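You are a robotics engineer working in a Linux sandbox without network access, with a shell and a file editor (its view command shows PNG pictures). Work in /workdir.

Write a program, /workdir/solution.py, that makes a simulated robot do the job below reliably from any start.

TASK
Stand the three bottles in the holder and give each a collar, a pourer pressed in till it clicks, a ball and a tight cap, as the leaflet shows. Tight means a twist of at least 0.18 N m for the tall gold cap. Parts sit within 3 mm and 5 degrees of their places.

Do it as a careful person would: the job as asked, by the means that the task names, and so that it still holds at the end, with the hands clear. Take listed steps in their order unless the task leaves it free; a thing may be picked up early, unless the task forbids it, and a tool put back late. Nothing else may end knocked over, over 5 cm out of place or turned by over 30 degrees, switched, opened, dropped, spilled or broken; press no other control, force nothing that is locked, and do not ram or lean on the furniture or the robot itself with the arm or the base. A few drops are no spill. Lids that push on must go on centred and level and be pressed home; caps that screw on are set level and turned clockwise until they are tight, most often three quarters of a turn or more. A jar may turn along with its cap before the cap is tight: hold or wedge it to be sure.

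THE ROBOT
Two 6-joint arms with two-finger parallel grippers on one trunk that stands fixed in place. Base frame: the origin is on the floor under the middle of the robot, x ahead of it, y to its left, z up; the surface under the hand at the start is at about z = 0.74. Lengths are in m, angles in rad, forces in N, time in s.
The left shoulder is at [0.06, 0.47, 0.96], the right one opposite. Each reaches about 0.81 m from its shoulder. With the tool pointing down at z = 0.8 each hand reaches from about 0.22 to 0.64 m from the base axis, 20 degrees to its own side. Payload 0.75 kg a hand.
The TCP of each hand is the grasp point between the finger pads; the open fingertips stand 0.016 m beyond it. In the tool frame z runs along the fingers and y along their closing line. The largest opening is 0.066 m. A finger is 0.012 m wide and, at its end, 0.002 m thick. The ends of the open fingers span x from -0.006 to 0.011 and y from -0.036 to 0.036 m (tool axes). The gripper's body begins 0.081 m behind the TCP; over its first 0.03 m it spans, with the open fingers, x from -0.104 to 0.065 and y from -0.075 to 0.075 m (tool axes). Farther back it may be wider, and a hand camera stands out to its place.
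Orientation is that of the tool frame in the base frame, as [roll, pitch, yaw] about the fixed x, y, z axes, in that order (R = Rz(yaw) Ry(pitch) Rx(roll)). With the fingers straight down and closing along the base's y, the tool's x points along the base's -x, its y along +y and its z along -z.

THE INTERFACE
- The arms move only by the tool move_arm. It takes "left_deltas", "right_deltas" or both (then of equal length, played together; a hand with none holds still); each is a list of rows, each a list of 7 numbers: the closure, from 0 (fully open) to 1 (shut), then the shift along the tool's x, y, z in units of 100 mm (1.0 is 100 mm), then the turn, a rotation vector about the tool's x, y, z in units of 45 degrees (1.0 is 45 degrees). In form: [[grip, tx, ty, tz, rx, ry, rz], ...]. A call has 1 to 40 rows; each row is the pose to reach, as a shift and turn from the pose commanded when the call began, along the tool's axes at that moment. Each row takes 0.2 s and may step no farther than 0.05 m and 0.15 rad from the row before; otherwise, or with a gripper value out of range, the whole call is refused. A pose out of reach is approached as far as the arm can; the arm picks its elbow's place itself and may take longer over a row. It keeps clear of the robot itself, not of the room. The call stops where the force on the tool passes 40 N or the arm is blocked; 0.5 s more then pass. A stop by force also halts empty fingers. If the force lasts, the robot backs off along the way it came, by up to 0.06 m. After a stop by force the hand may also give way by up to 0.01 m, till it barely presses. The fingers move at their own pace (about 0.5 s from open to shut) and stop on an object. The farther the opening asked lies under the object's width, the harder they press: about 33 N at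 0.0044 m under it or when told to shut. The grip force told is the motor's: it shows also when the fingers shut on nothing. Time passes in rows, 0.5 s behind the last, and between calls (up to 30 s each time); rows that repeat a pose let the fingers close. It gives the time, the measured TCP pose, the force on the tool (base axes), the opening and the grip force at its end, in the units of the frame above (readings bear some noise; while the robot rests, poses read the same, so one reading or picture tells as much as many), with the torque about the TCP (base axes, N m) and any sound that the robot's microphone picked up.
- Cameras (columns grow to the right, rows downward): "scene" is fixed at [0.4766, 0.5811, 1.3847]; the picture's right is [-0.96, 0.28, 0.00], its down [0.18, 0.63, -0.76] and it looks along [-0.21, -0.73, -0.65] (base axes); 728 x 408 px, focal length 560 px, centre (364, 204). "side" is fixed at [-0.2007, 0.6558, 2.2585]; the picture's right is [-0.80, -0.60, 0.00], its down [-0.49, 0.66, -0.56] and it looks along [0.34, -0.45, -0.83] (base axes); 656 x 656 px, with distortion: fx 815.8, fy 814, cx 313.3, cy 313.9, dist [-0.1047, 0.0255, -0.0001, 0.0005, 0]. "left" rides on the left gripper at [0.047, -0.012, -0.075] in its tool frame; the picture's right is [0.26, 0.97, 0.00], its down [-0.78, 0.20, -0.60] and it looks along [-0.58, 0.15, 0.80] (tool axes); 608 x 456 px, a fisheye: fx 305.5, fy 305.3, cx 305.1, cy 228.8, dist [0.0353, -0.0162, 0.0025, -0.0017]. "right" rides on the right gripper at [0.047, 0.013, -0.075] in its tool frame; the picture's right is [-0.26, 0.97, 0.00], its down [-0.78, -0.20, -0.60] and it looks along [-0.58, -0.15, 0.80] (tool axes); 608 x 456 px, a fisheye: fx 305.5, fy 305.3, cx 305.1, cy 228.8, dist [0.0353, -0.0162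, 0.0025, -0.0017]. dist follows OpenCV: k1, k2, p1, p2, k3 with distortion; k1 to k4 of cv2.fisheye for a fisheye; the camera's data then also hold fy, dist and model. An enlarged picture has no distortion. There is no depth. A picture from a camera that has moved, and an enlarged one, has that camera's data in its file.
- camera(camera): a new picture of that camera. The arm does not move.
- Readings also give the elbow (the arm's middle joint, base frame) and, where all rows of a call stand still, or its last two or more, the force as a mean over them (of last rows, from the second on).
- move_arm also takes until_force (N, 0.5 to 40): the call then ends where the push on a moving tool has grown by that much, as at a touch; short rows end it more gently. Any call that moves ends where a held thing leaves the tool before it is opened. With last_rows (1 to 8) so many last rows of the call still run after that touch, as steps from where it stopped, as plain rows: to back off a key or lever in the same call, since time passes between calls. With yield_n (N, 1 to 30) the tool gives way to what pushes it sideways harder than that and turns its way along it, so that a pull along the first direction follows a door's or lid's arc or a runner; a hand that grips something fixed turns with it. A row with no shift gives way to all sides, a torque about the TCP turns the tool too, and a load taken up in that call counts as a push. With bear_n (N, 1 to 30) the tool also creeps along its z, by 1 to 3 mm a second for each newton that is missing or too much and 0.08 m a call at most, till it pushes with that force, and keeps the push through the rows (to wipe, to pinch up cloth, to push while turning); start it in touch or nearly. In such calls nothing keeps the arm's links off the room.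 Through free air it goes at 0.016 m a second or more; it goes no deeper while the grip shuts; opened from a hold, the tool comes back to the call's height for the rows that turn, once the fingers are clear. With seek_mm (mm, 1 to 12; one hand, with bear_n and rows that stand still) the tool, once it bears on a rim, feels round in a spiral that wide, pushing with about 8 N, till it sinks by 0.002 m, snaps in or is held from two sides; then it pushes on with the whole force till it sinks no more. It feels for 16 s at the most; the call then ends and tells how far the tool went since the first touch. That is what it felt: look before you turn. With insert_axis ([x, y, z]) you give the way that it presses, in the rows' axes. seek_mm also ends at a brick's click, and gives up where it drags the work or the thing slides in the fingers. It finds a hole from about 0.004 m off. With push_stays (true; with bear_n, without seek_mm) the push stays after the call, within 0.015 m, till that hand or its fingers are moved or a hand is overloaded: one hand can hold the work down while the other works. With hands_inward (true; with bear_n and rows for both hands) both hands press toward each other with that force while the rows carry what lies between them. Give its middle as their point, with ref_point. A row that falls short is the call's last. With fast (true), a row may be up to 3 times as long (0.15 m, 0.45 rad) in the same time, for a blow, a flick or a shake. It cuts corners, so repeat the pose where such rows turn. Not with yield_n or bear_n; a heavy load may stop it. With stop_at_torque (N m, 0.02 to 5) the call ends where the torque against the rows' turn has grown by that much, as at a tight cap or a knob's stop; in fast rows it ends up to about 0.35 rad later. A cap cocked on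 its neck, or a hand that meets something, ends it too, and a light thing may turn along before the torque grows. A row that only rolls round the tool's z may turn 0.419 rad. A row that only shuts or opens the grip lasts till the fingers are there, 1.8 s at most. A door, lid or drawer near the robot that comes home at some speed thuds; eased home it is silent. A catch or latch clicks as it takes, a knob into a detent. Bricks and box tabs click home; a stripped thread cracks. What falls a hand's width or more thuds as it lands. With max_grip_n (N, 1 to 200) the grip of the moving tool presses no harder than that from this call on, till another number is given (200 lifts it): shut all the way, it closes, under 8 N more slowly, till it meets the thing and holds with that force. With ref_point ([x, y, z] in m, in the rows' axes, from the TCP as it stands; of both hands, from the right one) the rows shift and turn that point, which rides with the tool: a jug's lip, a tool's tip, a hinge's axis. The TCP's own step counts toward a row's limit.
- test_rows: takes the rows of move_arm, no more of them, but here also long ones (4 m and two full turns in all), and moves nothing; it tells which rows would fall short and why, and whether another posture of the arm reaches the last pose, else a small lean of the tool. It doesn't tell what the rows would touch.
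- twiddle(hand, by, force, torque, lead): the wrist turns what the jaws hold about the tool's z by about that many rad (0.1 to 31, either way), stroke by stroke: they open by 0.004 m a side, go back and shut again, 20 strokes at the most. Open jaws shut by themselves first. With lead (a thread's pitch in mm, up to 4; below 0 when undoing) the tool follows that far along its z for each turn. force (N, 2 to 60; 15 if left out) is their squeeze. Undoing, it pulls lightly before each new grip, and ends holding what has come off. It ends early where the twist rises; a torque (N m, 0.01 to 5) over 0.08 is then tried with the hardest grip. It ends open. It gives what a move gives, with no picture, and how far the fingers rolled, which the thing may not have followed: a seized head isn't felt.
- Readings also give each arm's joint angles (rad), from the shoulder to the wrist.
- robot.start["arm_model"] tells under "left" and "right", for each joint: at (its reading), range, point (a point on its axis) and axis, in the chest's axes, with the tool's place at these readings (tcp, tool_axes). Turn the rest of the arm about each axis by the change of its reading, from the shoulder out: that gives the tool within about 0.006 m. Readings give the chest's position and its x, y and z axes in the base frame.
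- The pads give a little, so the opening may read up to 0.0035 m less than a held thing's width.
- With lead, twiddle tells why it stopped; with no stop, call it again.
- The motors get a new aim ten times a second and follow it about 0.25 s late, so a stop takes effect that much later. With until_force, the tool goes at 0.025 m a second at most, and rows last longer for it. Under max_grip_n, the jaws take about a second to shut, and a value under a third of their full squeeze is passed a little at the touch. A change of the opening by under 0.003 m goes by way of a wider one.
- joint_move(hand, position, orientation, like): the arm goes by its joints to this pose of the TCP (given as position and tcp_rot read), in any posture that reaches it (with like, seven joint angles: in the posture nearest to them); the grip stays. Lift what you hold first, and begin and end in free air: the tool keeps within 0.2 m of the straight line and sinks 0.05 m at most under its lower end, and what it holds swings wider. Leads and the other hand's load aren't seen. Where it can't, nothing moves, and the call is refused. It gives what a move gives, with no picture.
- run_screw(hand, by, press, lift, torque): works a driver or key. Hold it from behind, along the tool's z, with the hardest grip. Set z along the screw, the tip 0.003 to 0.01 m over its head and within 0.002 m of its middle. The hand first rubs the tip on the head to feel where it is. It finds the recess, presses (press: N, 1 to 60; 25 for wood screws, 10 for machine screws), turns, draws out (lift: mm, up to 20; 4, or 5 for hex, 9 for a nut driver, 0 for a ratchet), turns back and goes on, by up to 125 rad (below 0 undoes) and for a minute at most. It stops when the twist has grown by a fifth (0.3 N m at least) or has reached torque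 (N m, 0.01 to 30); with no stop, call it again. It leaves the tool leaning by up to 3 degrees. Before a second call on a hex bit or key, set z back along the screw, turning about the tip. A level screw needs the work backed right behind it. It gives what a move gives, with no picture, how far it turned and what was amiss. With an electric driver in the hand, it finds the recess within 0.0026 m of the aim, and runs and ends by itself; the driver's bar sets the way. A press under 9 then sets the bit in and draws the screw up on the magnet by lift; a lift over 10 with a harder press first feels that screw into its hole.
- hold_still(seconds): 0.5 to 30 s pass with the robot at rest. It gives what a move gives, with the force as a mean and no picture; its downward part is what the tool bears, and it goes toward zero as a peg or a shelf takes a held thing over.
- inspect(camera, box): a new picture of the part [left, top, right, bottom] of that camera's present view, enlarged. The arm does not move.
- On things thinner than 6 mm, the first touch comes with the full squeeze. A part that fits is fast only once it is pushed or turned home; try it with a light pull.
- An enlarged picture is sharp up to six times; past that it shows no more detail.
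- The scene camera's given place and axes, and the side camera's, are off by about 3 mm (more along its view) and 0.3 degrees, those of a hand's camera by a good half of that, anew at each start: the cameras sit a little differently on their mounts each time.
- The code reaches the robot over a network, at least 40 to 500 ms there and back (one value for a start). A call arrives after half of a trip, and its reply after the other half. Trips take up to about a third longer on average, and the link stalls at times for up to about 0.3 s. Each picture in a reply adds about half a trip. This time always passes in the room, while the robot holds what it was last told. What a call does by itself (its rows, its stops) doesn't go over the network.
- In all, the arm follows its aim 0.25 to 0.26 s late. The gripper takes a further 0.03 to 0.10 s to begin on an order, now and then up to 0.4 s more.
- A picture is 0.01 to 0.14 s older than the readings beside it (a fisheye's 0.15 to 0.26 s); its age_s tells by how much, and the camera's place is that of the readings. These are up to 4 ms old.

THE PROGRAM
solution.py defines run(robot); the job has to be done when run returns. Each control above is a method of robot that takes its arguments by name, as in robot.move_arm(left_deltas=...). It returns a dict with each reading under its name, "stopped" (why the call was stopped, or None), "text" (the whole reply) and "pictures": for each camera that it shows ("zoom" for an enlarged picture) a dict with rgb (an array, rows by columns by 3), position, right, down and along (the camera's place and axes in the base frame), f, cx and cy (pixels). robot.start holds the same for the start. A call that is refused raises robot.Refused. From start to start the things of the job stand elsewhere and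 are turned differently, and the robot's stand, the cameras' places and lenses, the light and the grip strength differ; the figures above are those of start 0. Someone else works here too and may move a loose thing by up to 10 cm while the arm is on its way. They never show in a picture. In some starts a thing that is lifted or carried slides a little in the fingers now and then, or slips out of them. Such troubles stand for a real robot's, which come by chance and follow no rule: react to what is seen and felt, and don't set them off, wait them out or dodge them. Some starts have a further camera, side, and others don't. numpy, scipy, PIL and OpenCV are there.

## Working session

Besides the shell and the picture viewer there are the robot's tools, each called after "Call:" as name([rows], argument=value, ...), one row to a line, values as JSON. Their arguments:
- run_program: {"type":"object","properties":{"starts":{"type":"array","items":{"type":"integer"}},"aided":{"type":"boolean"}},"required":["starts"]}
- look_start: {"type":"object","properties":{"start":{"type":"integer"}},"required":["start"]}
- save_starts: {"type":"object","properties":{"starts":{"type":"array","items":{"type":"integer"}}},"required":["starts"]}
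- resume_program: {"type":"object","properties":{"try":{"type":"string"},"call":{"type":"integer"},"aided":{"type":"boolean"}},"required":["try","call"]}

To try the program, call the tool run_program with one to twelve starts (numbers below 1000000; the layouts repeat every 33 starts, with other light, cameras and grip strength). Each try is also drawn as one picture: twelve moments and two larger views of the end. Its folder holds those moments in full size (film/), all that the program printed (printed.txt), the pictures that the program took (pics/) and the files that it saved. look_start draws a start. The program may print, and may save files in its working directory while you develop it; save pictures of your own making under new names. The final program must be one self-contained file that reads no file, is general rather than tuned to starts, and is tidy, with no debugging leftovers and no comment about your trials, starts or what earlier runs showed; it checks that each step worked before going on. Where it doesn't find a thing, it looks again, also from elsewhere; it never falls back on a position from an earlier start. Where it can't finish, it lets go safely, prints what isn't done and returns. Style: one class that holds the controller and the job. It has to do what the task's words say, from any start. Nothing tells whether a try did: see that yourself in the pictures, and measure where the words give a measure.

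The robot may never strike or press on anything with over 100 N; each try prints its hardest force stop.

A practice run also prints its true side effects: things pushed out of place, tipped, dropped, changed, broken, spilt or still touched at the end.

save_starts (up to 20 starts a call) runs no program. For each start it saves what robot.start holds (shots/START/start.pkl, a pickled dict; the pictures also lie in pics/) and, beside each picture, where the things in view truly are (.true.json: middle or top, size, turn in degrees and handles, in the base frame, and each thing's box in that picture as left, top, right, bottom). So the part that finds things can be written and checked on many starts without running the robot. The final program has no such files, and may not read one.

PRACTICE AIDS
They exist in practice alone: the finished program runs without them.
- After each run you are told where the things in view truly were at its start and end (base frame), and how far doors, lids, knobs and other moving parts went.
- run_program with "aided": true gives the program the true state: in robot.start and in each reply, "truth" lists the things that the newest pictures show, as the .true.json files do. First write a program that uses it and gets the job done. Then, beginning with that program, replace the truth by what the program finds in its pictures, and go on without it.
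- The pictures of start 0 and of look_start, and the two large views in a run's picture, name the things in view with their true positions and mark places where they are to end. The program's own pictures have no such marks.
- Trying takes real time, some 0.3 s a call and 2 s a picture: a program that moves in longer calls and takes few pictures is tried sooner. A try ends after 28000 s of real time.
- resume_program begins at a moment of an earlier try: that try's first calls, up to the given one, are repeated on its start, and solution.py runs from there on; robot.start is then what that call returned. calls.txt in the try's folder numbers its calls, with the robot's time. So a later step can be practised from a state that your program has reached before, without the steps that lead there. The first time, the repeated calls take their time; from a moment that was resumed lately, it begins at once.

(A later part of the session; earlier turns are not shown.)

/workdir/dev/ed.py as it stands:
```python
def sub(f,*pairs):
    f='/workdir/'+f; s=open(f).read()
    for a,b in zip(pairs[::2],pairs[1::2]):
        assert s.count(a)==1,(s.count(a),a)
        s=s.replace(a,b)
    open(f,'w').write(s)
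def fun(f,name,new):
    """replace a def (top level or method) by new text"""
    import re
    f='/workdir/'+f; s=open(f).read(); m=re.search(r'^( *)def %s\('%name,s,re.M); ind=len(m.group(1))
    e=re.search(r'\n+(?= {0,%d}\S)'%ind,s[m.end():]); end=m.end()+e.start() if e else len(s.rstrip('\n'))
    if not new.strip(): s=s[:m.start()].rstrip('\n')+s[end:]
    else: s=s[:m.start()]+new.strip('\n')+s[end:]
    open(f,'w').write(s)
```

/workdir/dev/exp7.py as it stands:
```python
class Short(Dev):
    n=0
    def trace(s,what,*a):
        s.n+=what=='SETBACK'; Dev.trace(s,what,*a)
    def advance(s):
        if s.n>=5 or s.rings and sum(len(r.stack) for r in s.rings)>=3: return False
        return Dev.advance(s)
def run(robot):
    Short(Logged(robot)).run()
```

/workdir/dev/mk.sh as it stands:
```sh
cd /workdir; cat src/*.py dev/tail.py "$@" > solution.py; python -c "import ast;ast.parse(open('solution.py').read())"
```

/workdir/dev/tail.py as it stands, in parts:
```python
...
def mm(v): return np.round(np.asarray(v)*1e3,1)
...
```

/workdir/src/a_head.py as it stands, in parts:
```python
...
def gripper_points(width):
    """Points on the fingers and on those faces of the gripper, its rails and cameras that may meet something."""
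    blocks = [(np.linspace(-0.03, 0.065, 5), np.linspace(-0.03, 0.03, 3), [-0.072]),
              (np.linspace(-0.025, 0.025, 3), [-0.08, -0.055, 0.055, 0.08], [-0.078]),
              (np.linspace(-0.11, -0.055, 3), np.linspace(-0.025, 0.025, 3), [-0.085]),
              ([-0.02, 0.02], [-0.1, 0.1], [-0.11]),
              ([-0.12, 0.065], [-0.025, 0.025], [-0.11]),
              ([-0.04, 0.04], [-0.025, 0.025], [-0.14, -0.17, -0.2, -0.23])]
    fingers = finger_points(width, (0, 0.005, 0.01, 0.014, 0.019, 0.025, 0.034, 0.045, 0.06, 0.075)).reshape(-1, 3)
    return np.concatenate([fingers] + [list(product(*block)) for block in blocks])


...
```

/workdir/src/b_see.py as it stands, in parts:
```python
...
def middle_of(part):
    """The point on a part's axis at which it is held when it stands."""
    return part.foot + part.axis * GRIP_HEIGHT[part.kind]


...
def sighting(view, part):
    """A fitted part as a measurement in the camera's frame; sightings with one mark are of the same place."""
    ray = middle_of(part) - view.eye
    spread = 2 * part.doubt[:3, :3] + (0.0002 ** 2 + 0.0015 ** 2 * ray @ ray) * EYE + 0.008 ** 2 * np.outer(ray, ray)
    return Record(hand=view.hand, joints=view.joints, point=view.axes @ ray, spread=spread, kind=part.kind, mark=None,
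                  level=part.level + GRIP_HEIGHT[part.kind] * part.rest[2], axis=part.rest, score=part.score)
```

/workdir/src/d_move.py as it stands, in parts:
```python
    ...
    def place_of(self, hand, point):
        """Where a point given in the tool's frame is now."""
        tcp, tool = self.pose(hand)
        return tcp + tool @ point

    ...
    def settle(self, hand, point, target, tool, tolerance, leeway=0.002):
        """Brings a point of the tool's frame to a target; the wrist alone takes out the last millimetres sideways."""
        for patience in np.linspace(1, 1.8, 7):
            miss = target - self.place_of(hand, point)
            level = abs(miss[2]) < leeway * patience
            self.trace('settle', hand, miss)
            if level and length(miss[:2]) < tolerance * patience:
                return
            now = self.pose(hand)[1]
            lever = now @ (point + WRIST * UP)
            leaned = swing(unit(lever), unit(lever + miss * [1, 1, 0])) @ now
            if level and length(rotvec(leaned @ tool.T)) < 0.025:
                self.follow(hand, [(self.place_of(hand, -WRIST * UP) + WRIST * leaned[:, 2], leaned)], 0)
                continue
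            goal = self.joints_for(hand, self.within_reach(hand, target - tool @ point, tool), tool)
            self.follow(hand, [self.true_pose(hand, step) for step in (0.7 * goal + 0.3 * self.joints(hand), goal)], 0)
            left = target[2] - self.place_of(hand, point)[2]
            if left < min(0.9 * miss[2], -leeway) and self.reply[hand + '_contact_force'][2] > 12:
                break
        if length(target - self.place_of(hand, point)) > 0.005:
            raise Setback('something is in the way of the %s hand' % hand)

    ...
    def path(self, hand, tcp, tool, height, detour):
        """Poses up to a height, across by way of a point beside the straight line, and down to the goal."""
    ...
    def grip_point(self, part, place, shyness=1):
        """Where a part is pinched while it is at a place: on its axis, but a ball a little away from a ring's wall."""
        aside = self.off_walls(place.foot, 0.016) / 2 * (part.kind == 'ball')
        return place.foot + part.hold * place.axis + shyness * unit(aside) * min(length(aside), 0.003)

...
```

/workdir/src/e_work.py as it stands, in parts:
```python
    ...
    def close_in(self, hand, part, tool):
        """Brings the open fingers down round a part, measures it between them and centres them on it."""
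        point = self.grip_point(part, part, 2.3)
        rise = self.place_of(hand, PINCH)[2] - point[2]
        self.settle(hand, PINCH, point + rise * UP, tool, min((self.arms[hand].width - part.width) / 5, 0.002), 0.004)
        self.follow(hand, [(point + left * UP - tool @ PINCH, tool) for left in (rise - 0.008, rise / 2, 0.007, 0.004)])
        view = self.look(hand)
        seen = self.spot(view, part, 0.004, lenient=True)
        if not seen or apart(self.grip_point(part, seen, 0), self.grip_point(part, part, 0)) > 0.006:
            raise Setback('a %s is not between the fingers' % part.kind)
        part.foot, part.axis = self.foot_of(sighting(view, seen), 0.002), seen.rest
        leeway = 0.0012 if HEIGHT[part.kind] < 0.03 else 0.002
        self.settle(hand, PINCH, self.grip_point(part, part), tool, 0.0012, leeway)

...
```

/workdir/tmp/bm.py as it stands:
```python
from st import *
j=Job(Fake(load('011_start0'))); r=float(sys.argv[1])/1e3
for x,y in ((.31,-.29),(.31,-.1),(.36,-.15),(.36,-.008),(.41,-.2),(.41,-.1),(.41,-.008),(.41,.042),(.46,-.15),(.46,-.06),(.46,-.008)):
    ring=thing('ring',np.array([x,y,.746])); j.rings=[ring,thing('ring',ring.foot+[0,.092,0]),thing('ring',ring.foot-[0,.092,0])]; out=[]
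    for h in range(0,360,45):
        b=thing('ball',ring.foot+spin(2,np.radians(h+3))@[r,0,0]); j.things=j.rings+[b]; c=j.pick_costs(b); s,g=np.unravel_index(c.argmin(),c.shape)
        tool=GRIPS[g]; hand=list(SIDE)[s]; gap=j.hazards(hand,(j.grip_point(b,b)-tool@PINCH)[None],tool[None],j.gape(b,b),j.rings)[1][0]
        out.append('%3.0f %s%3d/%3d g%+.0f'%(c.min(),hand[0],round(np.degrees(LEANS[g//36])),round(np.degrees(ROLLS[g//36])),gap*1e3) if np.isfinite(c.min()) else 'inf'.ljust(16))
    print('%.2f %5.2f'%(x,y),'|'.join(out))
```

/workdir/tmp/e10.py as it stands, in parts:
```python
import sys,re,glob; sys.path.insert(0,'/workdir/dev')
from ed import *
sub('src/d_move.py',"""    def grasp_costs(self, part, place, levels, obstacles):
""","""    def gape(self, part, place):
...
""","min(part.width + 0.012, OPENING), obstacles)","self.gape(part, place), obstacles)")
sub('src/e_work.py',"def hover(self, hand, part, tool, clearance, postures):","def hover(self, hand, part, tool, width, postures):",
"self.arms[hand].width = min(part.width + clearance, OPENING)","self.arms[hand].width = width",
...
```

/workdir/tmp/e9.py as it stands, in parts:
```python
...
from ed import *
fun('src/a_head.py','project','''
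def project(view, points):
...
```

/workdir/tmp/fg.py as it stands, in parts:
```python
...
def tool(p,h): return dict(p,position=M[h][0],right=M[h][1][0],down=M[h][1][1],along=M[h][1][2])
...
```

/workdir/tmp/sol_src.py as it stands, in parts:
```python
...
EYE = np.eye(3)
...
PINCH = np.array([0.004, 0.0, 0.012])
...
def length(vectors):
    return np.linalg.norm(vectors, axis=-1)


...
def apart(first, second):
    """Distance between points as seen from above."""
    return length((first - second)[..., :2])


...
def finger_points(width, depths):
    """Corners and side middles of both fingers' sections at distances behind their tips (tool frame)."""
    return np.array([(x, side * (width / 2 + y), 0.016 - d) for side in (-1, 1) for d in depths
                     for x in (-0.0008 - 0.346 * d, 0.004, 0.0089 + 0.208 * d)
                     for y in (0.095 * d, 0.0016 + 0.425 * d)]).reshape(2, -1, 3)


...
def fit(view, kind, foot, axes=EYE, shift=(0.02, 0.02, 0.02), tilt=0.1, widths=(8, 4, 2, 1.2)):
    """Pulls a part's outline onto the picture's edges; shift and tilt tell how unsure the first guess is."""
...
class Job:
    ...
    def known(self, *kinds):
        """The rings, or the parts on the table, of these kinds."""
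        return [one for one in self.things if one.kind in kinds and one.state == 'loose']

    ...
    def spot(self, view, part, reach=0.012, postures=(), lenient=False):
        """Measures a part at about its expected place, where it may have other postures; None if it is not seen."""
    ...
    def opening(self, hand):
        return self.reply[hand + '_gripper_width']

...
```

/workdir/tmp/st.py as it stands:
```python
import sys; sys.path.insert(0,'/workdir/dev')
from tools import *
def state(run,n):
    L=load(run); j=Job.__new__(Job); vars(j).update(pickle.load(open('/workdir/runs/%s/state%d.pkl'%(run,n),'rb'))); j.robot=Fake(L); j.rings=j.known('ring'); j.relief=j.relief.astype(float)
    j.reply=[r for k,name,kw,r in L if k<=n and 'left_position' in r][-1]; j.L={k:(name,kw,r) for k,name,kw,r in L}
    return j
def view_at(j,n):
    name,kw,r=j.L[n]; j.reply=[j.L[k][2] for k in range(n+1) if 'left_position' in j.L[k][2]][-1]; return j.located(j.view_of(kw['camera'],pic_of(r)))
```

```bash
cd /workdir/tmp; export OMP_NUM_THREADS=1; cat > rw.py <<'EOF'
from st import *
for run,st,ns in (('043_start27',63,(56,60,69,79)),('043_start89',33,(24,30,38)),('043_start93',48,(45,54))):
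    j=state(run,st)
    for n in ns:
        v=view_at(j,n); ball=min(j.known('ball'),key=lambda b:apart(b.foot,v.tcp)); ring=min(j.rings,key=lambda r:apart(r.foot,v.tcp))
        s=fit(v,'ring',ring.foot,EYE,(.01,.01,.01),.05,(6,4,2,1.2,1)); b=fit(v,'ball',j.spot(v,ball).foot,EYE,(.02,.02,.02),.01,(2,1.2,1))
        P=v.tcp+finger_points(j.opening(v.hand),(0,)).reshape(-1,3)@v.tool.T-s.foot; r=length(P[:,:2]); i=r.argmax(); p=v.tcp+v.tool@PINCH-s.foot
        print(run,n,'ring',mm(s.foot),s.axis.round(3),'%.2f'%s.score,'ball r %.1f z %.1f'%(apart(b.foot,s.foot)*1e3,(b.foot-s.foot)[2]*1e3),'pinch r %.1f z %.1f'%(length(p[:2])*1e3,p[2]*1e3),'corner r %.1f z %.1f'%(r[i]*1e3,P[i,2]*1e3))
EOF
sed -i '1a mm=lambda v:np.round(np.asarray(v)*1e3,1)' rw.py; python rw.py
```

```text
043_start27 56 ring [412.6  -8.  748. ] [-0.002 -0.003  1.   ] 0.64 ball r 25.4 z -0.8 pinch r 20.9 z 33.8 corner r 29.7 z 33.0
043_start27 60 ring [412.9  -8.3 747.9] [-0.001 -0.003  1.   ] 0.67 ball r 25.0 z -0.3 pinch r 19.6 z 18.8 corner r 28.2 z 18.0
043_start27 69 ring [412.6  -8.3 747.8] [-0.001 -0.002  1.   ] 0.67 ball r 24.5 z -0.0 pinch r 19.7 z 21.6 corner r 28.5 z 20.9
043_start27 79 ring [411.9  -9.  744.2] [-0.01  0.02  1.  ] 0.36 ball r 23.0 z 2.4 pinch r 15.8 z 15.4 corner r 24.6 z 13.3
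043_start89 24 ring [413.8  43.9 748.4] [-0.008 -0.005  1.   ] 0.72 ball r 28.5 z -6.0 pinch r 21.3 z 29.4 corner r 30.1 z 28.5
043_start89 30 ring [413.9  44.1 748.3] [-0.007 -0.004  1.   ] 0.74 ball r 28.9 z -5.6 pinch r 20.1 z 22.4 corner r 28.5 z 21.7
043_start89 38 ring [413.8  44.3 748. ] [-0.006 -0.004  1.   ] 0.73 ball r 28.8 z -4.4 pinch r 23.1 z 24.6 corner r 31.4 z 24.8
043_start93 45 ring [413.4  -7.  747.8] [-0.002 -0.003  1.   ] 0.64 ball r 26.4 z -1.6 pinch r 18.9 z 12.1 corner r 27.6 z 11.3
043_start93 54 ring [413.7  -7.2 747.5] [ 0.    -0.003  1.   ] 0.65 ball r 24.0 z 0.3 pinch r 19.3 z 21.0 corner r 28.1 z 20.2
```

```bash
cd /workdir; export OMP_NUM_THREADS=1; cat > /tmp/e.py <<'EOF'
import sys; sys.path.insert(0,'/workdir/dev')
from ed import *
sub('src/a_head.py',"""    blocks = [(np.linspace(-0.03, 0.065, 5), np.linspace(-0.03, 0.03, 3), [-0.072]),
""","""    blocks = [([-0.0055, 0.0105], [-width / 2 - 0.0016, width / 2 + 0.0016], [0.016]),
              (np.linspace(-0.03, 0.065, 5), np.linspace(-0.03, 0.03, 3), [-0.072]),
""")
sub('src/b_see.py',"""    ray = middle_of(part) - view.eye
    spread = 2 * part.doubt[:3, :3] + (0.0002 ** 2 + 0.0015 ** 2 * ray @ ray) * EYE + 0.008 ** 2 * np.outer(ray, ray)
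""","""    ray = middle_of(part) - view.eye
    depth = ray * (0.04 if part.kind == 'ball' else 0.008)
    spread = 2 * part.doubt[:3, :3] + (0.0002 ** 2 + 0.0015 ** 2 * ray @ ray) * EYE + np.outer(depth, depth)
""")
sub('src/d_move.py',"min(length(aside), 0.003)","min(length(aside), 0.0036)",
"""            if level and length(miss[:2]) < tolerance * patience:
                return
""","""            if level and length(miss[:2]) < tolerance * patience:
                return
            if miss[2] < max(stuck, -0.008) and self.reply[hand + '_contact_force'][2] > 12:
                break
""",
"""        for patience in np.linspace(1, 1.8, 7):
""","""        stuck = -np.inf
        for patience in np.linspace(1, 1.8, 7):
""",
"""            left = target[2] - self.place_of(hand, point)[2]
            if left < min(0.9 * miss[2], -leeway) and self.reply[hand + '_contact_force'][2] > 12:
                break
""","""            stuck = min(0.9 * miss[2], -leeway)
""")
sub('src/e_work.py',"self.grip_point(part, part, 2.3)","self.grip_point(part, part, 2)")
EOF
python /tmp/e.py; sh dev/mk.sh dev/exp7.py; cd tmp; python bm.py 23.6; python bm.py 43.4
```

```text
0.31 -0.29  19 r-10/  0 g-1| 20 r-10/  0 g-0| 12 r-20/  0 g+1| 10 r-20/  0 g+1| 10 r-20/  0 g+1| 10 r-20/  0 g+1| 11 r-20/  0 g+1| 10 r-20/  0 g+1
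0.31 -0.10  16 r-10/  0 g-1| 16 r-20/  0 g+1| 11 r-20/  0 g+1| 10 r-20/  0 g+1| 10 r-20/  0 g+1| 10 r-20/  0 g+1| 11 r-20/  0 g+1| 10 r-20/  0 g+1
0.36 -0.15  11 r-20/  0 g+1| 20 r 16/  0 g-1| 11 r-20/  0 g+1| 10 r-20/  0 g+1| 10 r-20/  0 g+1| 10 r-20/  0 g+1| 11 r-20/  0 g+1| 10 r-20/  0 g+1
0.36 -0.01  11 r-20/  0 g+1| 14 l-20/  0 g+1| 11 r-20/  0 g+1| 10 r-20/  0 g+1| 14 r-20/  0 g+1| 10 l-20/  0 g+1| 11 l-20/  0 g+1| 11 r-20/  0 g+1
0.41 -0.20  11 r-20/  0 g+1| 15 r-20/  0 g+1| 11 r-20/  0 g+1| 10 r-20/  0 g+1| 10 r-20/  0 g+1| 10 r-20/  0 g+1| 11 r-20/  0 g+1| 10 r-20/  0 g+1
0.41 -0.10  11 r-20/  0 g+1| 17 r-20/  0 g-1| 11 r-20/  0 g+1| 10 r-20/  0 g+1| 10 r-20/  0 g+1| 11 r-20/  0 g+1| 11 r-20/  0 g+1| 10 r-20/  0 g+1
0.41 -0.01  11 r-20/  0 g+1| 15 r-20/  0 g+0| 11 r-20/  0 g+1| 13 r-20/  0 g+1| 20 r  0/ 15 g-2| 13 l-20/  0 g+1| 11 l-20/  0 g+1| 11 l-20/  0 g+1
0.41  0.04  11 l-20/  0 g+1| 11 l-20/  0 g+1| 12 r-20/  0 g+1| 16 l-10/  0 g-0| 16 l-20/  0 g+0| 10 l-20/  0 g+1| 11 l-20/  0 g+1| 12 l-20/  0 g+1
0.46 -0.15  11 r-20/  0 g+1| 11 r-20/  0 g+1| 11 r-20/  0 g+1| 10 r-20/  0 g+1| 11 r-20/  0 g+1| 11 r-20/  0 g+1| 11 r-20/  0 g+1| 10 r-20/  0 g+1
0.46 -0.06  11 r-20/  0 g+1| 17 r-20/  0 g-1| 11 r-20/  0 g+1| 13 r-20/  0 g+1| 19 r-10/  0 g-1| 20 r  0/  0 g-2| 20 r-10/  0 g-1| 12 r-20/  0 g+1
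0.46 -0.01  13 r-20/  0 g+1| 17 r-20/  0 g+0| 12 r-20/  0 g+1| 22 r  0/ 15 g-2| 22 r  0/ 15 g-2| 21 l  0/-15 g-1| 14 l-20/  0 g+1| 13 l-20/  0 g+1
0.31 -0.29   6 r-10/  0 g+4|  7 r-10/  0 g+3| 15 r  0/  0 g-0|  7 r  0/  0 g+2|  8 r  0/  0 g+2|  8 r  0/  0 g+2| 15 r  0/  0 g-0|  6 r-10/  0 g+4
0.31 -0.10   6 r-10/  0 g+4|  7 r-10/  0 g+3| 15 r  0/  0 g-0|  7 r  0/  0 g+2|  7 r  0/  0 g+2|  9 r  8/  0 g+1| 15 r  0/  0 g-0|  6 r-10/  0 g+4
0.36 -0.15   6 r-10/  0 g+4|  7 r-10/  0 g+3| 15 r  0/  0 g-0|  6 r-10/  0 g+4|  8 r  0/  0 g+2|  8 r-10/  0 g+2| 15 r  0/  0 g-0|  6 r-10/  0 g+4
0.36 -0.01   8 r  0/ 15 g+2|  7 l-10/  0 g+3| 15 l  0/  0 g-0|  7 l-10/  0 g+4|  7 r  0/  0 g+2|  7 r-10/  0 g+3| 15 r  0/  0 g-0|  6 r-10/  0 g+4
0.41 -0.20   6 r-10/  0 g+4|  7 r-10/  0 g+3| 15 r  0/  0 g-0|  6 r-10/  0 g+4|  7 r-10/  0 g+4|  7 r-10/  0 g+3| 15 r  0/  0 g-0|  6 r-10/  0 g+4
0.41 -0.10   7 r  0/  0 g+2|  7 r  0/  0 g+2| 15 r  0/  0 g-0|  6 r-10/  0 g+4|  7 r-10/  0 g+4|  8 r-10/  0 g+2| 15 r  0/  0 g-0|  6 r-10/  0 g+4
0.41 -0.01  10 r  0/ 15 g+2|  8 l-10/  0 g+2| 15 l  0/  0 g-0|  7 l-10/  0 g+4|  7 r-10/  0 g+4|  8 r-10/  0 g+3| 15 r  0/  0 g-0|  8 r-10/  0 g+3
0.41  0.04   8 l  0/-15 g+2|  6 l-10/  0 g+3| 15 l  0/  0 g-0|  8 l-10/  0 g+2|  7 l-10/  0 g+4|  7 l  0/  0 g+2| 17 r  0/ 15 g-0|  9 r  0/ 15 g+2
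0.46 -0.15   7 r  0/  0 g+2|  7 r  0/  0 g+2| 15 r  0/  0 g-0|  6 r-10/  0 g+4|  7 r-10/  0 g+4|  7 r-10/  0 g+2| 15 r  0/  0 g-0|  6 r-10/  0 g+4
0.46 -0.06  10 r  0/ 15 g+2| 20 r 16/  0 g-1| 17 r  0/ 15 g-0|  8 l-20/  0 g+4|  7 r-10/  0 g+4|  8 r-10/  0 g+2| 15 r  0/  0 g-0|  8 r  0/  0 g+2
0.46 -0.01  34 r 24/  0 g-4| 12 l  0/-15 g+1| 16 l  0/-15 g-0|  8 l-20/  0 g+4|  7 r-10/  0 g+4|  9 r  8/  0 g+1| 16 r  0/  0 g-0|  9 r  0/ 15 g+2
```

```bash
cd /workdir; cat > /tmp/e.py <<'EOF'
import sys; sys.path.insert(0,'/workdir/dev')
from ed import *
sub('src/d_move.py',"miss[2] < max(stuck, -0.008) and","miss[2] < stuck and","stuck = -np.inf","stuck = -0.008","stuck = min(0.9 * miss[2], -leeway)","stuck = np.clip(0.9 * miss[2], -0.008, -leeway)")
EOF
python /tmp/e.py; sh dev/mk.sh
```

```text
(no output)
```

Call:
run_program(starts=[89,93,27,37,72,77,78,61,65,122,31,64])

```text
start 89: the program ran to its end; ended at 1143 s after 599 calls; force stops 0; side effects: none; picture: runs/044_start89/film.png
truly, at the start (base frame, m): small red bottle middle [0.395, 0.24, 0.815], turned 31.0 degrees; neck collar middle [0.559, -0.326, 0.746], turned 158.0 degrees; valve ball middle [0.255, -0.08, 0.746], turned 150.0 degrees; small red bottle middle [0.501, 0.141, 0.815], turned -178.0 degrees; neck collar middle [0.611, -0.16, 0.746], turned -106.0 degrees; valve ball middle [0.5, 0.035, 0.746], turned 53.0 degrees; small red bottle middle [0.483, 0.334, 0.815], turned 18.0 degrees; neck collar middle [0.53, -0.407, 0.746], turned -126.0 degrees; valve ball middle [0.404, 0.063, 0.752], turned 73.0 degrees; pourer middle [0.309, -0.039, 0.753], turned 25.0 degrees; tall gold cap middle [0.549, 0.043, 0.759], turned -47.0 degrees; pourer middle [0.369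, -0.392, 0.753], turned -36.0 degrees; tall gold cap middle [0.537, -0.229, 0.759], turned 28.0 degrees; pourer middle [0.442, -0.426, 0.753], turned 149.0 degrees; tall gold cap middle [0.651, -0.353, 0.759], turned 115.0 degrees; ball rest middle [0.535, -0.08, 0.744], turned -90.0 degrees
truly, at the end (base frame, m): small red bottle middle [0.41, 0.042, 0.821], turned 166.0 degrees; neck collar middle [0.411, -0.05, 0.872], turned -13.0 degrees; valve ball middle [0.411, -0.05, 0.906], turned -108.0 degrees; small red bottle middle [0.411, -0.05, 0.821], turned -37.0 degrees; neck collar middle [0.409, 0.042, 0.872], turned 74.0 degrees; valve ball middle [0.41, 0.043, 0.906], turned -114.0 degrees; small red bottle middle [0.411, -0.142, 0.821], turned 141.0 degrees; neck collar middle [0.411, -0.142, 0.872], turned 86.0 degrees; valve ball middle [0.41, -0.141, 0.906], turned -99.0 degrees; pourer middle [0.41, 0.042, 0.898], turned 129.0 degrees; tall gold cap middle [0.41, 0.042, 0.898], turned -93.0 degrees; pourer middle [0.411, -0.142, 0.898], turned 163.0 degrees; tall gold cap middle [0.411, -0.142, 0.898], turned 33.0 degrees; pourer middle [0.411, -0.05, 0.898], turned -11.0 degrees; tall gold cap middle [0.411, -0.05, 0.898], turned 129.0 degrees
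Trying again: a pourer is not where it was.
Trying again: a cap is not tight and straight yet.
All three bottles are finished.

start 93: the program ran to its end; ended at 1166 s after 602 calls; force stops 0; side effects: none; picture: runs/044_start93/film.png
truly, at the start (base frame, m): small red bottle middle [0.582, 0.198, 0.815], turned -122.0 degrees; neck collar middle [0.317, -0.07, 0.746], turned 154.0 degrees; valve ball middle [0.513, -0.017, 0.746], turned -2.0 degrees; small red bottle middle [0.474, 0.134, 0.815], turned -135.0 degrees; neck collar middle [0.43, -0.31, 0.746], turned -55.0 degrees; valve ball middle [0.235, -0.115, 0.746], turned 65.0 degrees; small red bottle middle [0.417, 0.265, 0.815], turned 64.0 degrees; neck collar middle [0.568, -0.438, 0.746], turned -92.0 degrees; valve ball middle [0.411, -0.032, 0.752], turned -98.0 degrees; pourer middle [0.465, -0.198, 0.753], turned 112.0 degrees; tall gold cap middle [0.492, -0.448, 0.759], turned 24.0 degrees; pourer middle [0.539, -0.244, 0.753], turned -146.0 degrees; tall gold cap middle [0.328, -0.284, 0.759], turned -119.0 degrees; pourer middle [0.303, -0.218, 0.753], turned 144.0 degrees; tall gold cap middle [0.595, -0.076, 0.759], turned -114.0 degrees; ball rest middle [0.535, -0.13, 0.744], turned -90.0 degrees
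truly, at the end (base frame, m): small red bottle middle [0.41, -0.1, 0.821], turned 80.0 degrees; neck collar middle [0.411, -0.191, 0.872], turned -40.0 degrees; valve ball middle [0.41, -0.192, 0.906], turned 141.0 degrees; small red bottle middle [0.41, -0.191, 0.821], turned 31.0 degrees; neck collar middle [0.409, -0.008, 0.872], turned 135.0 degrees; valve ball middle [0.411, -0.1, 0.906], turned 172.0 degrees; small red bottle middle [0.409, -0.008, 0.821], turned 96.0 degrees; neck collar middle [0.409, -0.1, 0.872], turned 125.0 degrees; valve ball middle [0.409, -0.009, 0.906], turned 64.0 degrees; pourer middle [0.41, -0.1, 0.898], turned -56.0 degrees; tall gold cap middle [0.41, -0.1, 0.898], turned 59.0 degrees; pourer middle [0.409, -0.008, 0.898], turned 6.0 degrees; tall gold cap middle [0.41, -0.191, 0.898], turned -122.0 degrees; pourer middle [0.41, -0.191, 0.898], turned -33.0 degrees; tall gold cap middle [0.409, -0.008, 0.898], turned -79.0 degrees
Trying again: a cap is not where it was.
All three bottles are finished.

start 27: the program ran to its end; ended at 1281 s after 583 calls; force stops 0; side effects: none; picture: runs/044_start27/film.png
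truly, at the start (base frame, m): small red bottle middle [0.582, 0.198, 0.815], turned -122.0 degrees; neck collar middle [0.317, -0.07, 0.746], turned 154.0 degrees; valve ball middle [0.513, -0.017, 0.746], turned -2.0 degrees; small red bottle middle [0.474, 0.134, 0.815], turned -135.0 degrees; neck collar middle [0.43, -0.31, 0.746], turned -55.0 degrees; valve ball middle [0.235, -0.115, 0.746], turned 65.0 degrees; small red bottle middle [0.417, 0.265, 0.815], turned 64.0 degrees; neck collar middle [0.568, -0.438, 0.746], turned -92.0 degrees; valve ball middle [0.411, -0.032, 0.752], turned -98.0 degrees; pourer middle [0.465, -0.198, 0.753], turned 112.0 degrees; tall gold cap middle [0.492, -0.448, 0.759], turned 24.0 degrees; pourer middle [0.539, -0.244, 0.753], turned -146.0 degrees; tall gold cap middle [0.328, -0.284, 0.759], turned -119.0 degrees; pourer middle [0.303, -0.218, 0.753], turned 144.0 degrees; tall gold cap middle [0.595, -0.076, 0.759], turned -114.0 degrees; ball rest middle [0.535, -0.13, 0.744], turned -90.0 degrees
truly, at the end (base frame, m): small red bottle middle [0.41, -0.1, 0.821], turned 77.0 degrees; neck collar middle [0.41, -0.1, 0.872], turned -39.0 degrees; valve ball middle [0.41, -0.101, 0.906], turned -133.0 degrees; small red bottle middle [0.411, -0.192, 0.821], turned 30.0 degrees; neck collar middle [0.41, -0.008, 0.872], turned 165.0 degrees; valve ball middle [0.41, -0.192, 0.906], turned -112.0 degrees; small red bottle middle [0.41, -0.007, 0.821], turned 96.0 degrees; neck collar middle [0.411, -0.193, 0.872], turned 121.0 degrees; valve ball middle [0.411, -0.007, 0.906], turned 102.0 degrees; pourer middle [0.41, -0.1, 0.898], turned -61.0 degrees; tall gold cap middle [0.41, -0.1, 0.898], turned 53.0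 degrees; pourer middle [0.41, -0.007, 0.898], turned 7.0 degrees; tall gold cap middle [0.411, -0.192, 0.898], turned -123.0 degrees; pourer middle [0.411, -0.192, 0.898], turned -41.0 degrees; tall gold cap middle [0.41, -0.007, 0.898], turned -101.0 degrees
All three bottles are finished.

start 37: the program ran to its end; ended at 1007 s after 511 calls; force stops 0; side effects: none; picture: runs/044_start37/film.png
truly, at the start (base frame, m): small red bottle middle [0.534, 0.137, 0.815], turned 170.0 degrees; neck collar middle [0.26, -0.055, 0.746], turned -117.0 degrees; valve ball middle [0.308, -0.196, 0.746], turned 90.0 degrees; small red bottle middle [0.251, 0.084, 0.815], turned 115.0 degrees; neck collar middle [0.457, -0.569, 0.746], turned 131.0 degrees; valve ball middle [0.24, -0.286, 0.746], turned -108.0 degrees; small red bottle middle [0.377, 0.068, 0.815], turned 91.0 degrees; neck collar middle [0.27, -0.454, 0.746], turned 26.0 degrees; valve ball middle [0.364, -0.048, 0.752], turned 108.0 degrees; pourer middle [0.558, -0.144, 0.753], turned -116.0 degrees; tall gold cap middle [0.438, -0.328, 0.759], turned -53.0 degrees; pourer middle [0.226, -0.34, 0.753], turned -80.0 degrees; tall gold cap middle [0.498, -0.444, 0.759], turned 10.0 degrees; pourer middle [0.25, -0.156, 0.753], turned 107.0 degrees; tall gold cap middle [0.35, -0.459, 0.759], turned -125.0 degrees; ball rest middle [0.485, -0.18, 0.744], turned -90.0 degrees
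truly, at the end (base frame, m): small red bottle middle [0.36, -0.058, 0.821], turned -45.0 degrees; neck collar middle [0.361, -0.243, 0.872], turned 30.0 degrees; valve ball middle [0.361, -0.059, 0.906], turned -9.0 degrees; small red bottle middle [0.361, -0.242, 0.821], turned -96.0 degrees; neck collar middle [0.36, -0.15, 0.872], turned -12.0 degrees; valve ball middle [0.36, -0.15, 0.906], turned 161.0 degrees; small red bottle middle [0.36, -0.15, 0.821], turned -107.0 degrees; neck collar middle [0.359, -0.058, 0.872], turned -125.0 degrees; valve ball middle [0.36, -0.242, 0.906], turned -104.0 degrees; pourer middle [0.361, -0.242, 0.898], turned 73.0 degrees; tall gold cap middle [0.36, -0.058, 0.898], turned -49.0 degrees; pourer middle [0.36, -0.15, 0.898], turned 114.0 degrees; tall gold cap middle [0.36, -0.15, 0.898], turned 37.0 degrees; pourer middle [0.36, -0.058, 0.898], turned -85.0 degrees; tall gold cap middle [0.361, -0.242, 0.898], turned -96.0 degrees
Trying again: a collar is not where it was.
All three bottles are finished.

start 72: the program ran to its end; ended at 1188 s after 528 calls; force stops 0; side effects: none; picture: runs/044_start72/film.png
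truly, at the start (base frame, m): small red bottle middle [0.306, 0.024, 0.815], turned -167.0 degrees; neck collar middle [0.249, -0.154, 0.746], turned 99.0 degrees; valve ball middle [0.512, 0.074, 0.746], turned 61.0 degrees; small red bottle middle [0.257, 0.116, 0.815], turned 94.0 degrees; neck collar middle [0.317, -0.243, 0.746], turned -121.0 degrees; valve ball middle [0.43, -0.151, 0.752], turned -76.0 degrees; small red bottle middle [0.595, 0.175, 0.815], turned 13.0 degrees; neck collar middle [0.501, -0.491, 0.746], turned 126.0 degrees; valve ball middle [0.389, -0.332, 0.752], turned -7.0 degrees; pourer middle [0.573, -0.391, 0.753], turned -156.0 degrees; tall gold cap middle [0.293, -0.395, 0.759], turned 88.0 degrees; pourer middle [0.406, -0.557, 0.753], turned 177.0 degrees; tall gold cap middle [0.372, -0.486, 0.759], turned 133.0 degrees; pourer middle [0.48, -0.184, 0.753], turned 27.0 degrees; tall gold cap middle [0.255, -0.5, 0.759], turned -12.0 degrees; ball rest middle [0.535, -0.23, 0.744], turned -90.0 degrees
truly, at the end (base frame, m): small red bottle middle [0.41, -0.292, 0.821], turned -34.0 degrees; neck collar middle [0.41, -0.108, 0.872], turned -97.0 degrees; valve ball middle [0.409, -0.108, 0.906], turned 149.0 degrees; small red bottle middle [0.41, -0.2, 0.821], turned -121.0 degrees; neck collar middle [0.409, -0.2, 0.872], turned 54.0 degrees; small red bottle middle [0.41, -0.108, 0.821], turned 167.0 degrees; neck collar middle [0.41, -0.293, 0.872], turned -34.0 degrees; valve ball middle [0.41, -0.201, 0.906], turned -89.0 degrees; pourer middle [0.41, -0.292, 0.898], turned 38.0 degrees; tall gold cap middle [0.41, -0.292, 0.898], turned 79.0 degrees; pourer middle [0.41, -0.108, 0.898], turned 53.0 degrees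; tall gold cap middle [0.41, -0.2, 0.898], turned 160.0 degrees; pourer middle [0.41, -0.2, 0.898], turned -156.0 degrees; tall gold cap middle [0.41, -0.108, 0.898], turned 34.0 degrees
Trying again: a ball had to be rolled out from between the rings.
All three bottles are finished.

start 77: the program ran to its end; ended at 990 s after 509 calls; force stops 0; side effects: none; picture: runs/044_start77/film.png
truly, at the start (base frame, m): small red bottle middle [0.469, 0.158, 0.815], turned -62.0 degrees; neck collar middle [0.503, -0.295, 0.746], turned 97.0 degrees; valve ball middle [0.538, 0.022, 0.746], turned -179.0 degrees; small red bottle middle [0.303, 0.245, 0.815], turned 15.0 degrees; neck collar middle [0.541, -0.449, 0.746], turned 168.0 degrees; valve ball middle [0.359, -0.101, 0.752], turned -142.0 degrees; small red bottle middle [0.439, 0.371, 0.815], turned 93.0 degrees; neck collar middle [0.38, -0.419, 0.746], turned 41.0 degrees; valve ball middle [0.583, -0.147, 0.746], turned 137.0 degrees; pourer middle [0.319, -0.471, 0.753], turned 93.0 degrees; tall gold cap middle [0.694, -0.377, 0.759], turned 51.0 degrees; pourer middle [0.222, -0.391, 0.753], turned 124.0 degrees; tall gold cap middle [0.219, -0.323, 0.759], turned -175.0 degrees; pourer middle [0.544, -0.39, 0.753], turned -174.0 degrees; tall gold cap middle [0.423, -0.125, 0.759], turned 98.0 degrees; ball rest middle [0.485, -0.13, 0.744], turned -90.0 degrees
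truly, at the end (base frame, m): small red bottle middle [0.359, -0.1, 0.821], turned 98.0 degrees; neck collar middle [0.361, -0.192, 0.872], turned -48.0 degrees; valve ball middle [0.36, -0.009, 0.906], turned -28.0 degrees; small red bottle middle [0.361, -0.192, 0.821], turned 153.0 degrees; neck collar middle [0.359, -0.008, 0.872], turned 19.0 degrees; valve ball middle [0.36, -0.192, 0.906], turned 24.0 degrees; small red bottle middle [0.36, -0.008, 0.821], turned -145.0 degrees; neck collar middle [0.359, -0.1, 0.872], turned -110.0 degrees; valve ball middle [0.359, -0.101, 0.906], turned -110.0 degrees; pourer middle [0.361, -0.192, 0.898], turned -48.0 degrees; tall gold cap middle [0.36, -0.008, 0.898], turned 77.0 degrees; pourer middle [0.36, -0.008, 0.898], turned -126.0 degrees; tall gold cap middle [0.359, -0.1, 0.898], turned -173.0 degrees; pourer middle [0.359, -0.1, 0.898], turned 36.0 degrees; tall gold cap middle [0.361, -0.192, 0.898], turned 87.0 degrees
Trying again: a collar is not where it was.
All three bottles are finished.

start 78: the program ran to its end; ended at 944 s after 526 calls; force stops 0; side effects: none; picture: runs/044_start78/film.png
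truly, at the start (base frame, m): small red bottle middle [0.275, 0.126, 0.815], turned 104.0 degrees; neck collar middle [0.215, -0.479, 0.746], turned -107.0 degrees; valve ball middle [0.373, -0.058, 0.752], turned 41.0 degrees; small red bottle middle [0.399, 0.151, 0.815], turned 162.0 degrees; neck collar middle [0.301, -0.353, 0.746], turned 22.0 degrees; valve ball middle [0.549, -0.227, 0.746], turned -70.0 degrees; small red bottle middle [0.229, 0.293, 0.815], turned 151.0 degrees; neck collar middle [0.421, -0.409, 0.746], turned 109.0 degrees; valve ball middle [0.428, -0.12, 0.746], turned -153.0 degrees; pourer middle [0.227, -0.142, 0.753], turned 162.0 degrees; tall gold cap middle [0.275, -0.267, 0.759], turned -136.0 degrees; pourer middle [0.569, -0.067, 0.753], turned 81.0 degrees; tall gold cap middle [0.636, -0.384, 0.759], turned 144.0 degrees; pourer middle [0.483, -0.282, 0.753], turned 95.0 degrees; tall gold cap middle [0.367, -0.326, 0.759], turned 147.0 degrees; ball rest middle [0.485, -0.13, 0.744], turned -90.0 degrees
truly, at the end (base frame, m): small red bottle middle [0.359, -0.192, 0.821], turned -110.0 degrees; neck collar middle [0.359, -0.192, 0.872], turned 119.0 degrees; valve ball middle [0.359, -0.193, 0.906], turned -98.0 degrees; small red bottle middle [0.359, -0.101, 0.821], turned -30.0 degrees; neck collar middle [0.36, -0.008, 0.872], turned -126.0 degrees; valve ball middle [0.36, -0.101, 0.906], turned 137.0 degrees; small red bottle middle [0.36, -0.008, 0.821], turned -36.0 degrees; neck collar middle [0.359, -0.101, 0.872], turned -34.0 degrees; valve ball middle [0.359, -0.009, 0.906], turned 76.0 degrees; pourer middle [0.359, -0.101, 0.898], turned -29.0 degrees; tall gold cap middle [0.359, -0.101, 0.898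], turned -138.0 degrees; pourer middle [0.36, -0.008, 0.898], turned -76.0 degrees; tall gold cap middle [0.36, -0.008, 0.898], turned -169.0 degrees; pourer middle [0.359, -0.192, 0.898], turned -68.0 degrees; tall gold cap middle [0.359, -0.192, 0.898], turned 156.0 degrees
Trying again: a ball had to be rolled out from between the rings.
All three bottles are finished.

start 61: the program ran to its end; ended at 1126 s after 521 calls; force stops 0; side effects: none; picture: runs/044_start61/film.png
truly, at the start (base frame, m): small red bottle middle [0.273, 0.301, 0.815], turned -6.0 degrees; neck collar middle [0.237, -0.107, 0.746], turned 6.0 degrees; valve ball middle [0.292, 0.227, 0.746], turned -83.0 degrees; small red bottle middle [0.489, 0.232, 0.815], turned -141.0 degrees; neck collar middle [0.284, -0.403, 0.746], turned -79.0 degrees; valve ball middle [0.345, -0.011, 0.752], turned 139.0 degrees; small red bottle middle [0.466, 0.071, 0.815], turned -56.0 degrees; neck collar middle [0.416, -0.481, 0.746], turned 89.0 degrees; valve ball middle [0.552, -0.077, 0.746], turned -68.0 degrees; pourer middle [0.419, -0.362, 0.753], turned 178.0 degrees; tall gold cap middle [0.541, -0.436, 0.759], turned 27.0 degrees; pourer middle [0.327, -0.481, 0.753], turned 90.0 degrees; tall gold cap middle [0.482, -0.401, 0.759], turned 83.0 degrees; pourer middle [0.42, -0.117, 0.753], turned 151.0 degrees; tall gold cap middle [0.273, -0.25, 0.759], turned -110.0 degrees; ball rest middle [0.485, -0.13, 0.744], turned -90.0 degrees
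truly, at the end (base frame, m): small red bottle middle [0.36, -0.008, 0.821], turned 18.0 degrees; neck collar middle [0.36, -0.008, 0.872], turned 128.0 degrees; valve ball middle [0.361, -0.008, 0.906], turned 75.0 degrees; small red bottle middle [0.36, -0.1, 0.821], turned -6.0 degrees; neck collar middle [0.36, -0.192, 0.872], turned 106.0 degrees; valve ball middle [0.36, -0.099, 0.906], turned -58.0 degrees; small red bottle middle [0.36, -0.192, 0.821], turned 136.0 degrees; neck collar middle [0.361, -0.101, 0.872], turned -39.0 degrees; valve ball middle [0.359, -0.193, 0.906], turned 137.0 degrees; pourer middle [0.36, -0.192, 0.898], turned 23.0 degrees; tall gold cap middle [0.36, -0.1, 0.898], turned 73.0 degrees; pourer middle [0.36, -0.008, 0.898], turned -40.0 degrees; tall gold cap middle [0.36, -0.192, 0.898], turned 99.0 degrees; pourer middle [0.36, -0.1, 0.898], turned -54.0 degrees; tall gold cap middle [0.36, -0.008, 0.898], turned -164.0 degrees
Trying again: a collar is not where it was.
Trying again: a pourer is not seen together with its bottle.
All three bottles are finished.

start 65: the program ran to its end; ended at 1066 s after 553 calls; force stops 0; side effects: none; picture: runs/044_start65/film.png
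truly, at the start (base frame, m): small red bottle middle [0.57, 0.007, 0.815], turned -173.0 degrees; neck collar middle [0.575, -0.301, 0.746], turned -79.0 degrees; valve ball middle [0.414, -0.233, 0.752], turned -66.0 degrees; small red bottle middle [0.301, -0.18, 0.815], turned 58.0 degrees; neck collar middle [0.345, -0.356, 0.746], turned 148.0 degrees; valve ball middle [0.614, -0.106, 0.746], turned 130.0 degrees; small red bottle middle [0.472, 0.166, 0.815], turned -16.0 degrees; neck collar middle [0.42, -0.404, 0.746], turned -43.0 degrees; valve ball middle [0.376, -0.102, 0.752], turned 25.0 degrees; pourer middle [0.56, -0.465, 0.753], turned 101.0 degrees; tall gold cap middle [0.472, -0.141, 0.759], turned -107.0 degrees; pourer middle [0.546, -0.52, 0.753], turned -135.0 degrees; tall gold cap middle [0.348, -0.529, 0.759], turned -139.0 degrees; pourer middle [0.653, -0.364, 0.753], turned -100.0 degrees; tall gold cap middle [0.593, -0.228, 0.759], turned 12.0 degrees; ball rest middle [0.535, -0.18, 0.744], turned -90.0 degrees
truly, at the end (base frame, m): small red bottle middle [0.41, -0.15, 0.821], turned -37.0 degrees; neck collar middle [0.41, -0.058, 0.872], turned 137.0 degrees; valve ball middle [0.41, -0.149, 0.906], turned 102.0 degrees; small red bottle middle [0.409, -0.242, 0.821], turned -142.0 degrees; neck collar middle [0.41, -0.15, 0.872], turned -16.0 degrees; valve ball middle [0.41, -0.059, 0.906], turned -128.0 degrees; small red bottle middle [0.41, -0.058, 0.821], turned 41.0 degrees; neck collar middle [0.408, -0.242, 0.872], turned 155.0 degrees; pourer middle [0.409, -0.242, 0.898], turned -49.0 degrees; tall gold cap middle [0.41, -0.15, 0.898], turned -119.0 degrees; pourer middle [0.41, -0.15, 0.898], turned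 91.0 degrees; tall gold cap middle [0.41, -0.058, 0.898], turned -81.0 degrees; pourer middle [0.41, -0.058, 0.898], turned 136.0 degrees; tall gold cap middle [0.409, -0.242, 0.898], turned 13.0 degrees
Trying again: something is in the way of the right hand.
All three bottles are finished.

start 122: the program ran to its end; ended at 1123 s after 535 calls; force stops 0; side effects: none; picture: runs/044_start122/film.png
truly, at the start (base frame, m): small red bottle middle [0.395, 0.24, 0.815], turned 31.0 degrees; neck collar middle [0.559, -0.326, 0.746], turned 158.0 degrees; valve ball middle [0.255, -0.08, 0.746], turned 150.0 degrees; small red bottle middle [0.501, 0.141, 0.815], turned -178.0 degrees; neck collar middle [0.611, -0.16, 0.746], turned -106.0 degrees; valve ball middle [0.5, 0.035, 0.746], turned 53.0 degrees; small red bottle middle [0.483, 0.334, 0.815], turned 18.0 degrees; neck collar middle [0.53, -0.407, 0.746], turned -126.0 degrees; valve ball middle [0.404, 0.063, 0.752], turned 73.0 degrees; pourer middle [0.309, -0.039, 0.753], turned 25.0 degrees; tall gold cap middle [0.549, 0.043, 0.759], turned -47.0 degrees; pourer middle [0.369, -0.392, 0.753], turned -36.0 degrees; tall gold cap middle [0.537, -0.229, 0.759], turned 28.0 degrees; pourer middle [0.442, -0.426, 0.753], turned 149.0 degrees; tall gold cap middle [0.651, -0.353, 0.759], turned 115.0 degrees; ball rest middle [0.535, -0.08, 0.744], turned -90.0 degrees
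truly, at the end (base frame, m): small red bottle middle [0.41, -0.143, 0.821], turned 169.0 degrees; neck collar middle [0.41, -0.143, 0.872], turned 1.0 degrees; valve ball middle [0.411, -0.143, 0.906], turned -2.0 degrees; small red bottle middle [0.41, -0.05, 0.821], turned -29.0 degrees; neck collar middle [0.409, 0.041, 0.872], turned 102.0 degrees; valve ball middle [0.41, 0.042, 0.906], turned -80.0 degrees; small red bottle middle [0.41, 0.042, 0.821], turned 166.0 degrees; neck collar middle [0.41, -0.05, 0.872], turned 83.0 degrees; valve ball middle [0.411, -0.051, 0.906], turned -152.0 degrees; pourer middle [0.41, 0.042, 0.898], turned 163.0 degrees; tall gold cap middle [0.41, 0.042, 0.898], turned -70.0 degrees; pourer middle [0.41, -0.143, 0.898], turned 168.0 degrees; tall gold cap middle [0.41, -0.143, 0.898], turned 33.0 degrees; pourer middle [0.41, -0.05, 0.898], turned 8.0 degrees; tall gold cap middle [0.41, -0.05, 0.898], turned 134.0 degrees
All three bottles are finished.

start 31: the program ran to its end; ended at 1062 s after 542 calls; force stops 0; side effects: none; picture: runs/044_start31/film.png
truly, at the start (base frame, m): small red bottle middle [0.661, 0.424, 0.815], turned 25.0 degrees; neck collar middle [0.278, 0.075, 0.746], turned -145.0 degrees; valve ball middle [0.509, 0.253, 0.746], turned -32.0 degrees; small red bottle middle [0.267, 0.159, 0.815], turned 119.0 degrees; neck collar middle [0.569, -0.303, 0.746], turned 79.0 degrees; valve ball middle [0.541, 0.423, 0.746], turned -85.0 degrees; small red bottle middle [0.441, 0.342, 0.815], turned -175.0 degrees; neck collar middle [0.275, -0.283, 0.746], turned -53.0 degrees; valve ball middle [0.588, 0.178, 0.746], turned -105.0 degrees; pourer middle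 [0.368, -0.101, 0.753], turned 42.0 degrees; tall gold cap middle [0.482, -0.06, 0.759], turned 105.0 degrees; pourer middle [0.515, -0.142, 0.753], turned 55.0 degrees; tall gold cap middle [0.443, -0.301, 0.759], turned 106.0 degrees; pourer middle [0.463, 0.046, 0.753], turned 95.0 degrees; tall gold cap middle [0.247, -0.042, 0.759], turned 44.0 degrees; ball rest middle [0.535, 0.07, 0.744], turned -90.0 degrees
truly, at the end (base frame, m): small red bottle middle [0.41, 0.008, 0.821], turned 166.0 degrees; neck collar middle [0.409, 0.192, 0.872], turned 62.0 degrees; valve ball middle [0.41, 0.1, 0.906], turned -108.0 degrees; small red bottle middle [0.41, 0.099, 0.821], turned -66.0 degrees; neck collar middle [0.409, 0.008, 0.872], turned -63.0 degrees; valve ball middle [0.41, 0.192, 0.906], turned 29.0 degrees; small red bottle middle [0.409, 0.192, 0.821], turned -8.0 degrees; neck collar middle [0.41, 0.099, 0.872], turned 74.0 degrees; valve ball middle [0.41, 0.008, 0.906], turned 169.0 degrees; pourer middle [0.41, 0.008, 0.898], turned 103.0 degrees; tall gold cap middle [0.41, 0.099, 0.898], turned 62.0 degrees; pourer middle [0.41, 0.099, 0.898], turned -46.0 degrees; tall gold cap middle [0.41, 0.008, 0.898], turned -90.0 degrees; pourer middle [0.409, 0.192, 0.898], turned -69.0 degrees; tall gold cap middle [0.409, 0.192, 0.898], turned 71.0 degrees
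All three bottles are finished.

start 64: the program ran to its end; ended at 1016 s after 517 calls; force stops 0; side effects: none; picture: runs/044_start64/film.png
truly, at the start (base frame, m): small red bottle middle [0.661, 0.424, 0.815], turned 25.0 degrees; neck collar middle [0.277, 0.075, 0.746], turned -145.0 degrees; valve ball middle [0.509, 0.253, 0.746], turned -32.0 degrees; small red bottle middle [0.267, 0.159, 0.815], turned 119.0 degrees; neck collar middle [0.569, -0.303, 0.746], turned 79.0 degrees; valve ball middle [0.541, 0.423, 0.746], turned -85.0 degrees; small red bottle middle [0.441, 0.342, 0.815], turned -175.0 degrees; neck collar middle [0.275, -0.283, 0.746], turned -53.0 degrees; valve ball middle [0.588, 0.178, 0.746], turned -105.0 degrees; pourer middle [0.368, -0.101, 0.753], turned 42.0 degrees; tall gold cap middle [0.482, -0.06, 0.759], turned 105.0 degrees; pourer middle [0.515, -0.142, 0.753], turned 55.0 degrees; tall gold cap middle [0.443, -0.301, 0.759], turned 106.0 degrees; pourer middle [0.463, 0.046, 0.753], turned 95.0 degrees; tall gold cap middle [0.247, -0.042, 0.759], turned 44.0 degrees; ball rest middle [0.535, 0.07, 0.744], turned -90.0 degrees
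truly, at the end (base frame, m): small red bottle middle [0.409, 0.008, 0.821], turned 170.0 degrees; neck collar middle [0.409, 0.193, 0.872], turned 58.0 degrees; valve ball middle [0.409, 0.193, 0.906], turned 105.0 degrees; small red bottle middle [0.41, 0.1, 0.821], turned -50.0 degrees; neck collar middle [0.409, 0.008, 0.872], turned -59.0 degrees; valve ball middle [0.41, 0.1, 0.906], turned 27.0 degrees; small red bottle middle [0.409, 0.193, 0.821], turned -10.0 degrees; neck collar middle [0.41, 0.099, 0.872], turned 87.0 degrees; valve ball middle [0.41, 0.008, 0.906], turned 151.0 degrees; pourer middle [0.409, 0.008, 0.898], turned -97.0 degrees; tall gold cap middle [0.41, 0.1, 0.898], turned 86.0 degrees; pourer middle [0.41, 0.1, 0.898], turned -163.0 degrees; tall gold cap middle [0.409, 0.008, 0.898], turned -87.0 degrees; pourer middle [0.409, 0.193, 0.898], turned -73.0 degrees; tall gold cap middle [0.409, 0.193, 0.898], turned 70.0 degrees
Trying again: a pourer is not where it was.
Trying again: a pourer is not where it was.
Trying again: a pourer is not seen together with its bottle.
All three bottles are finished.
```

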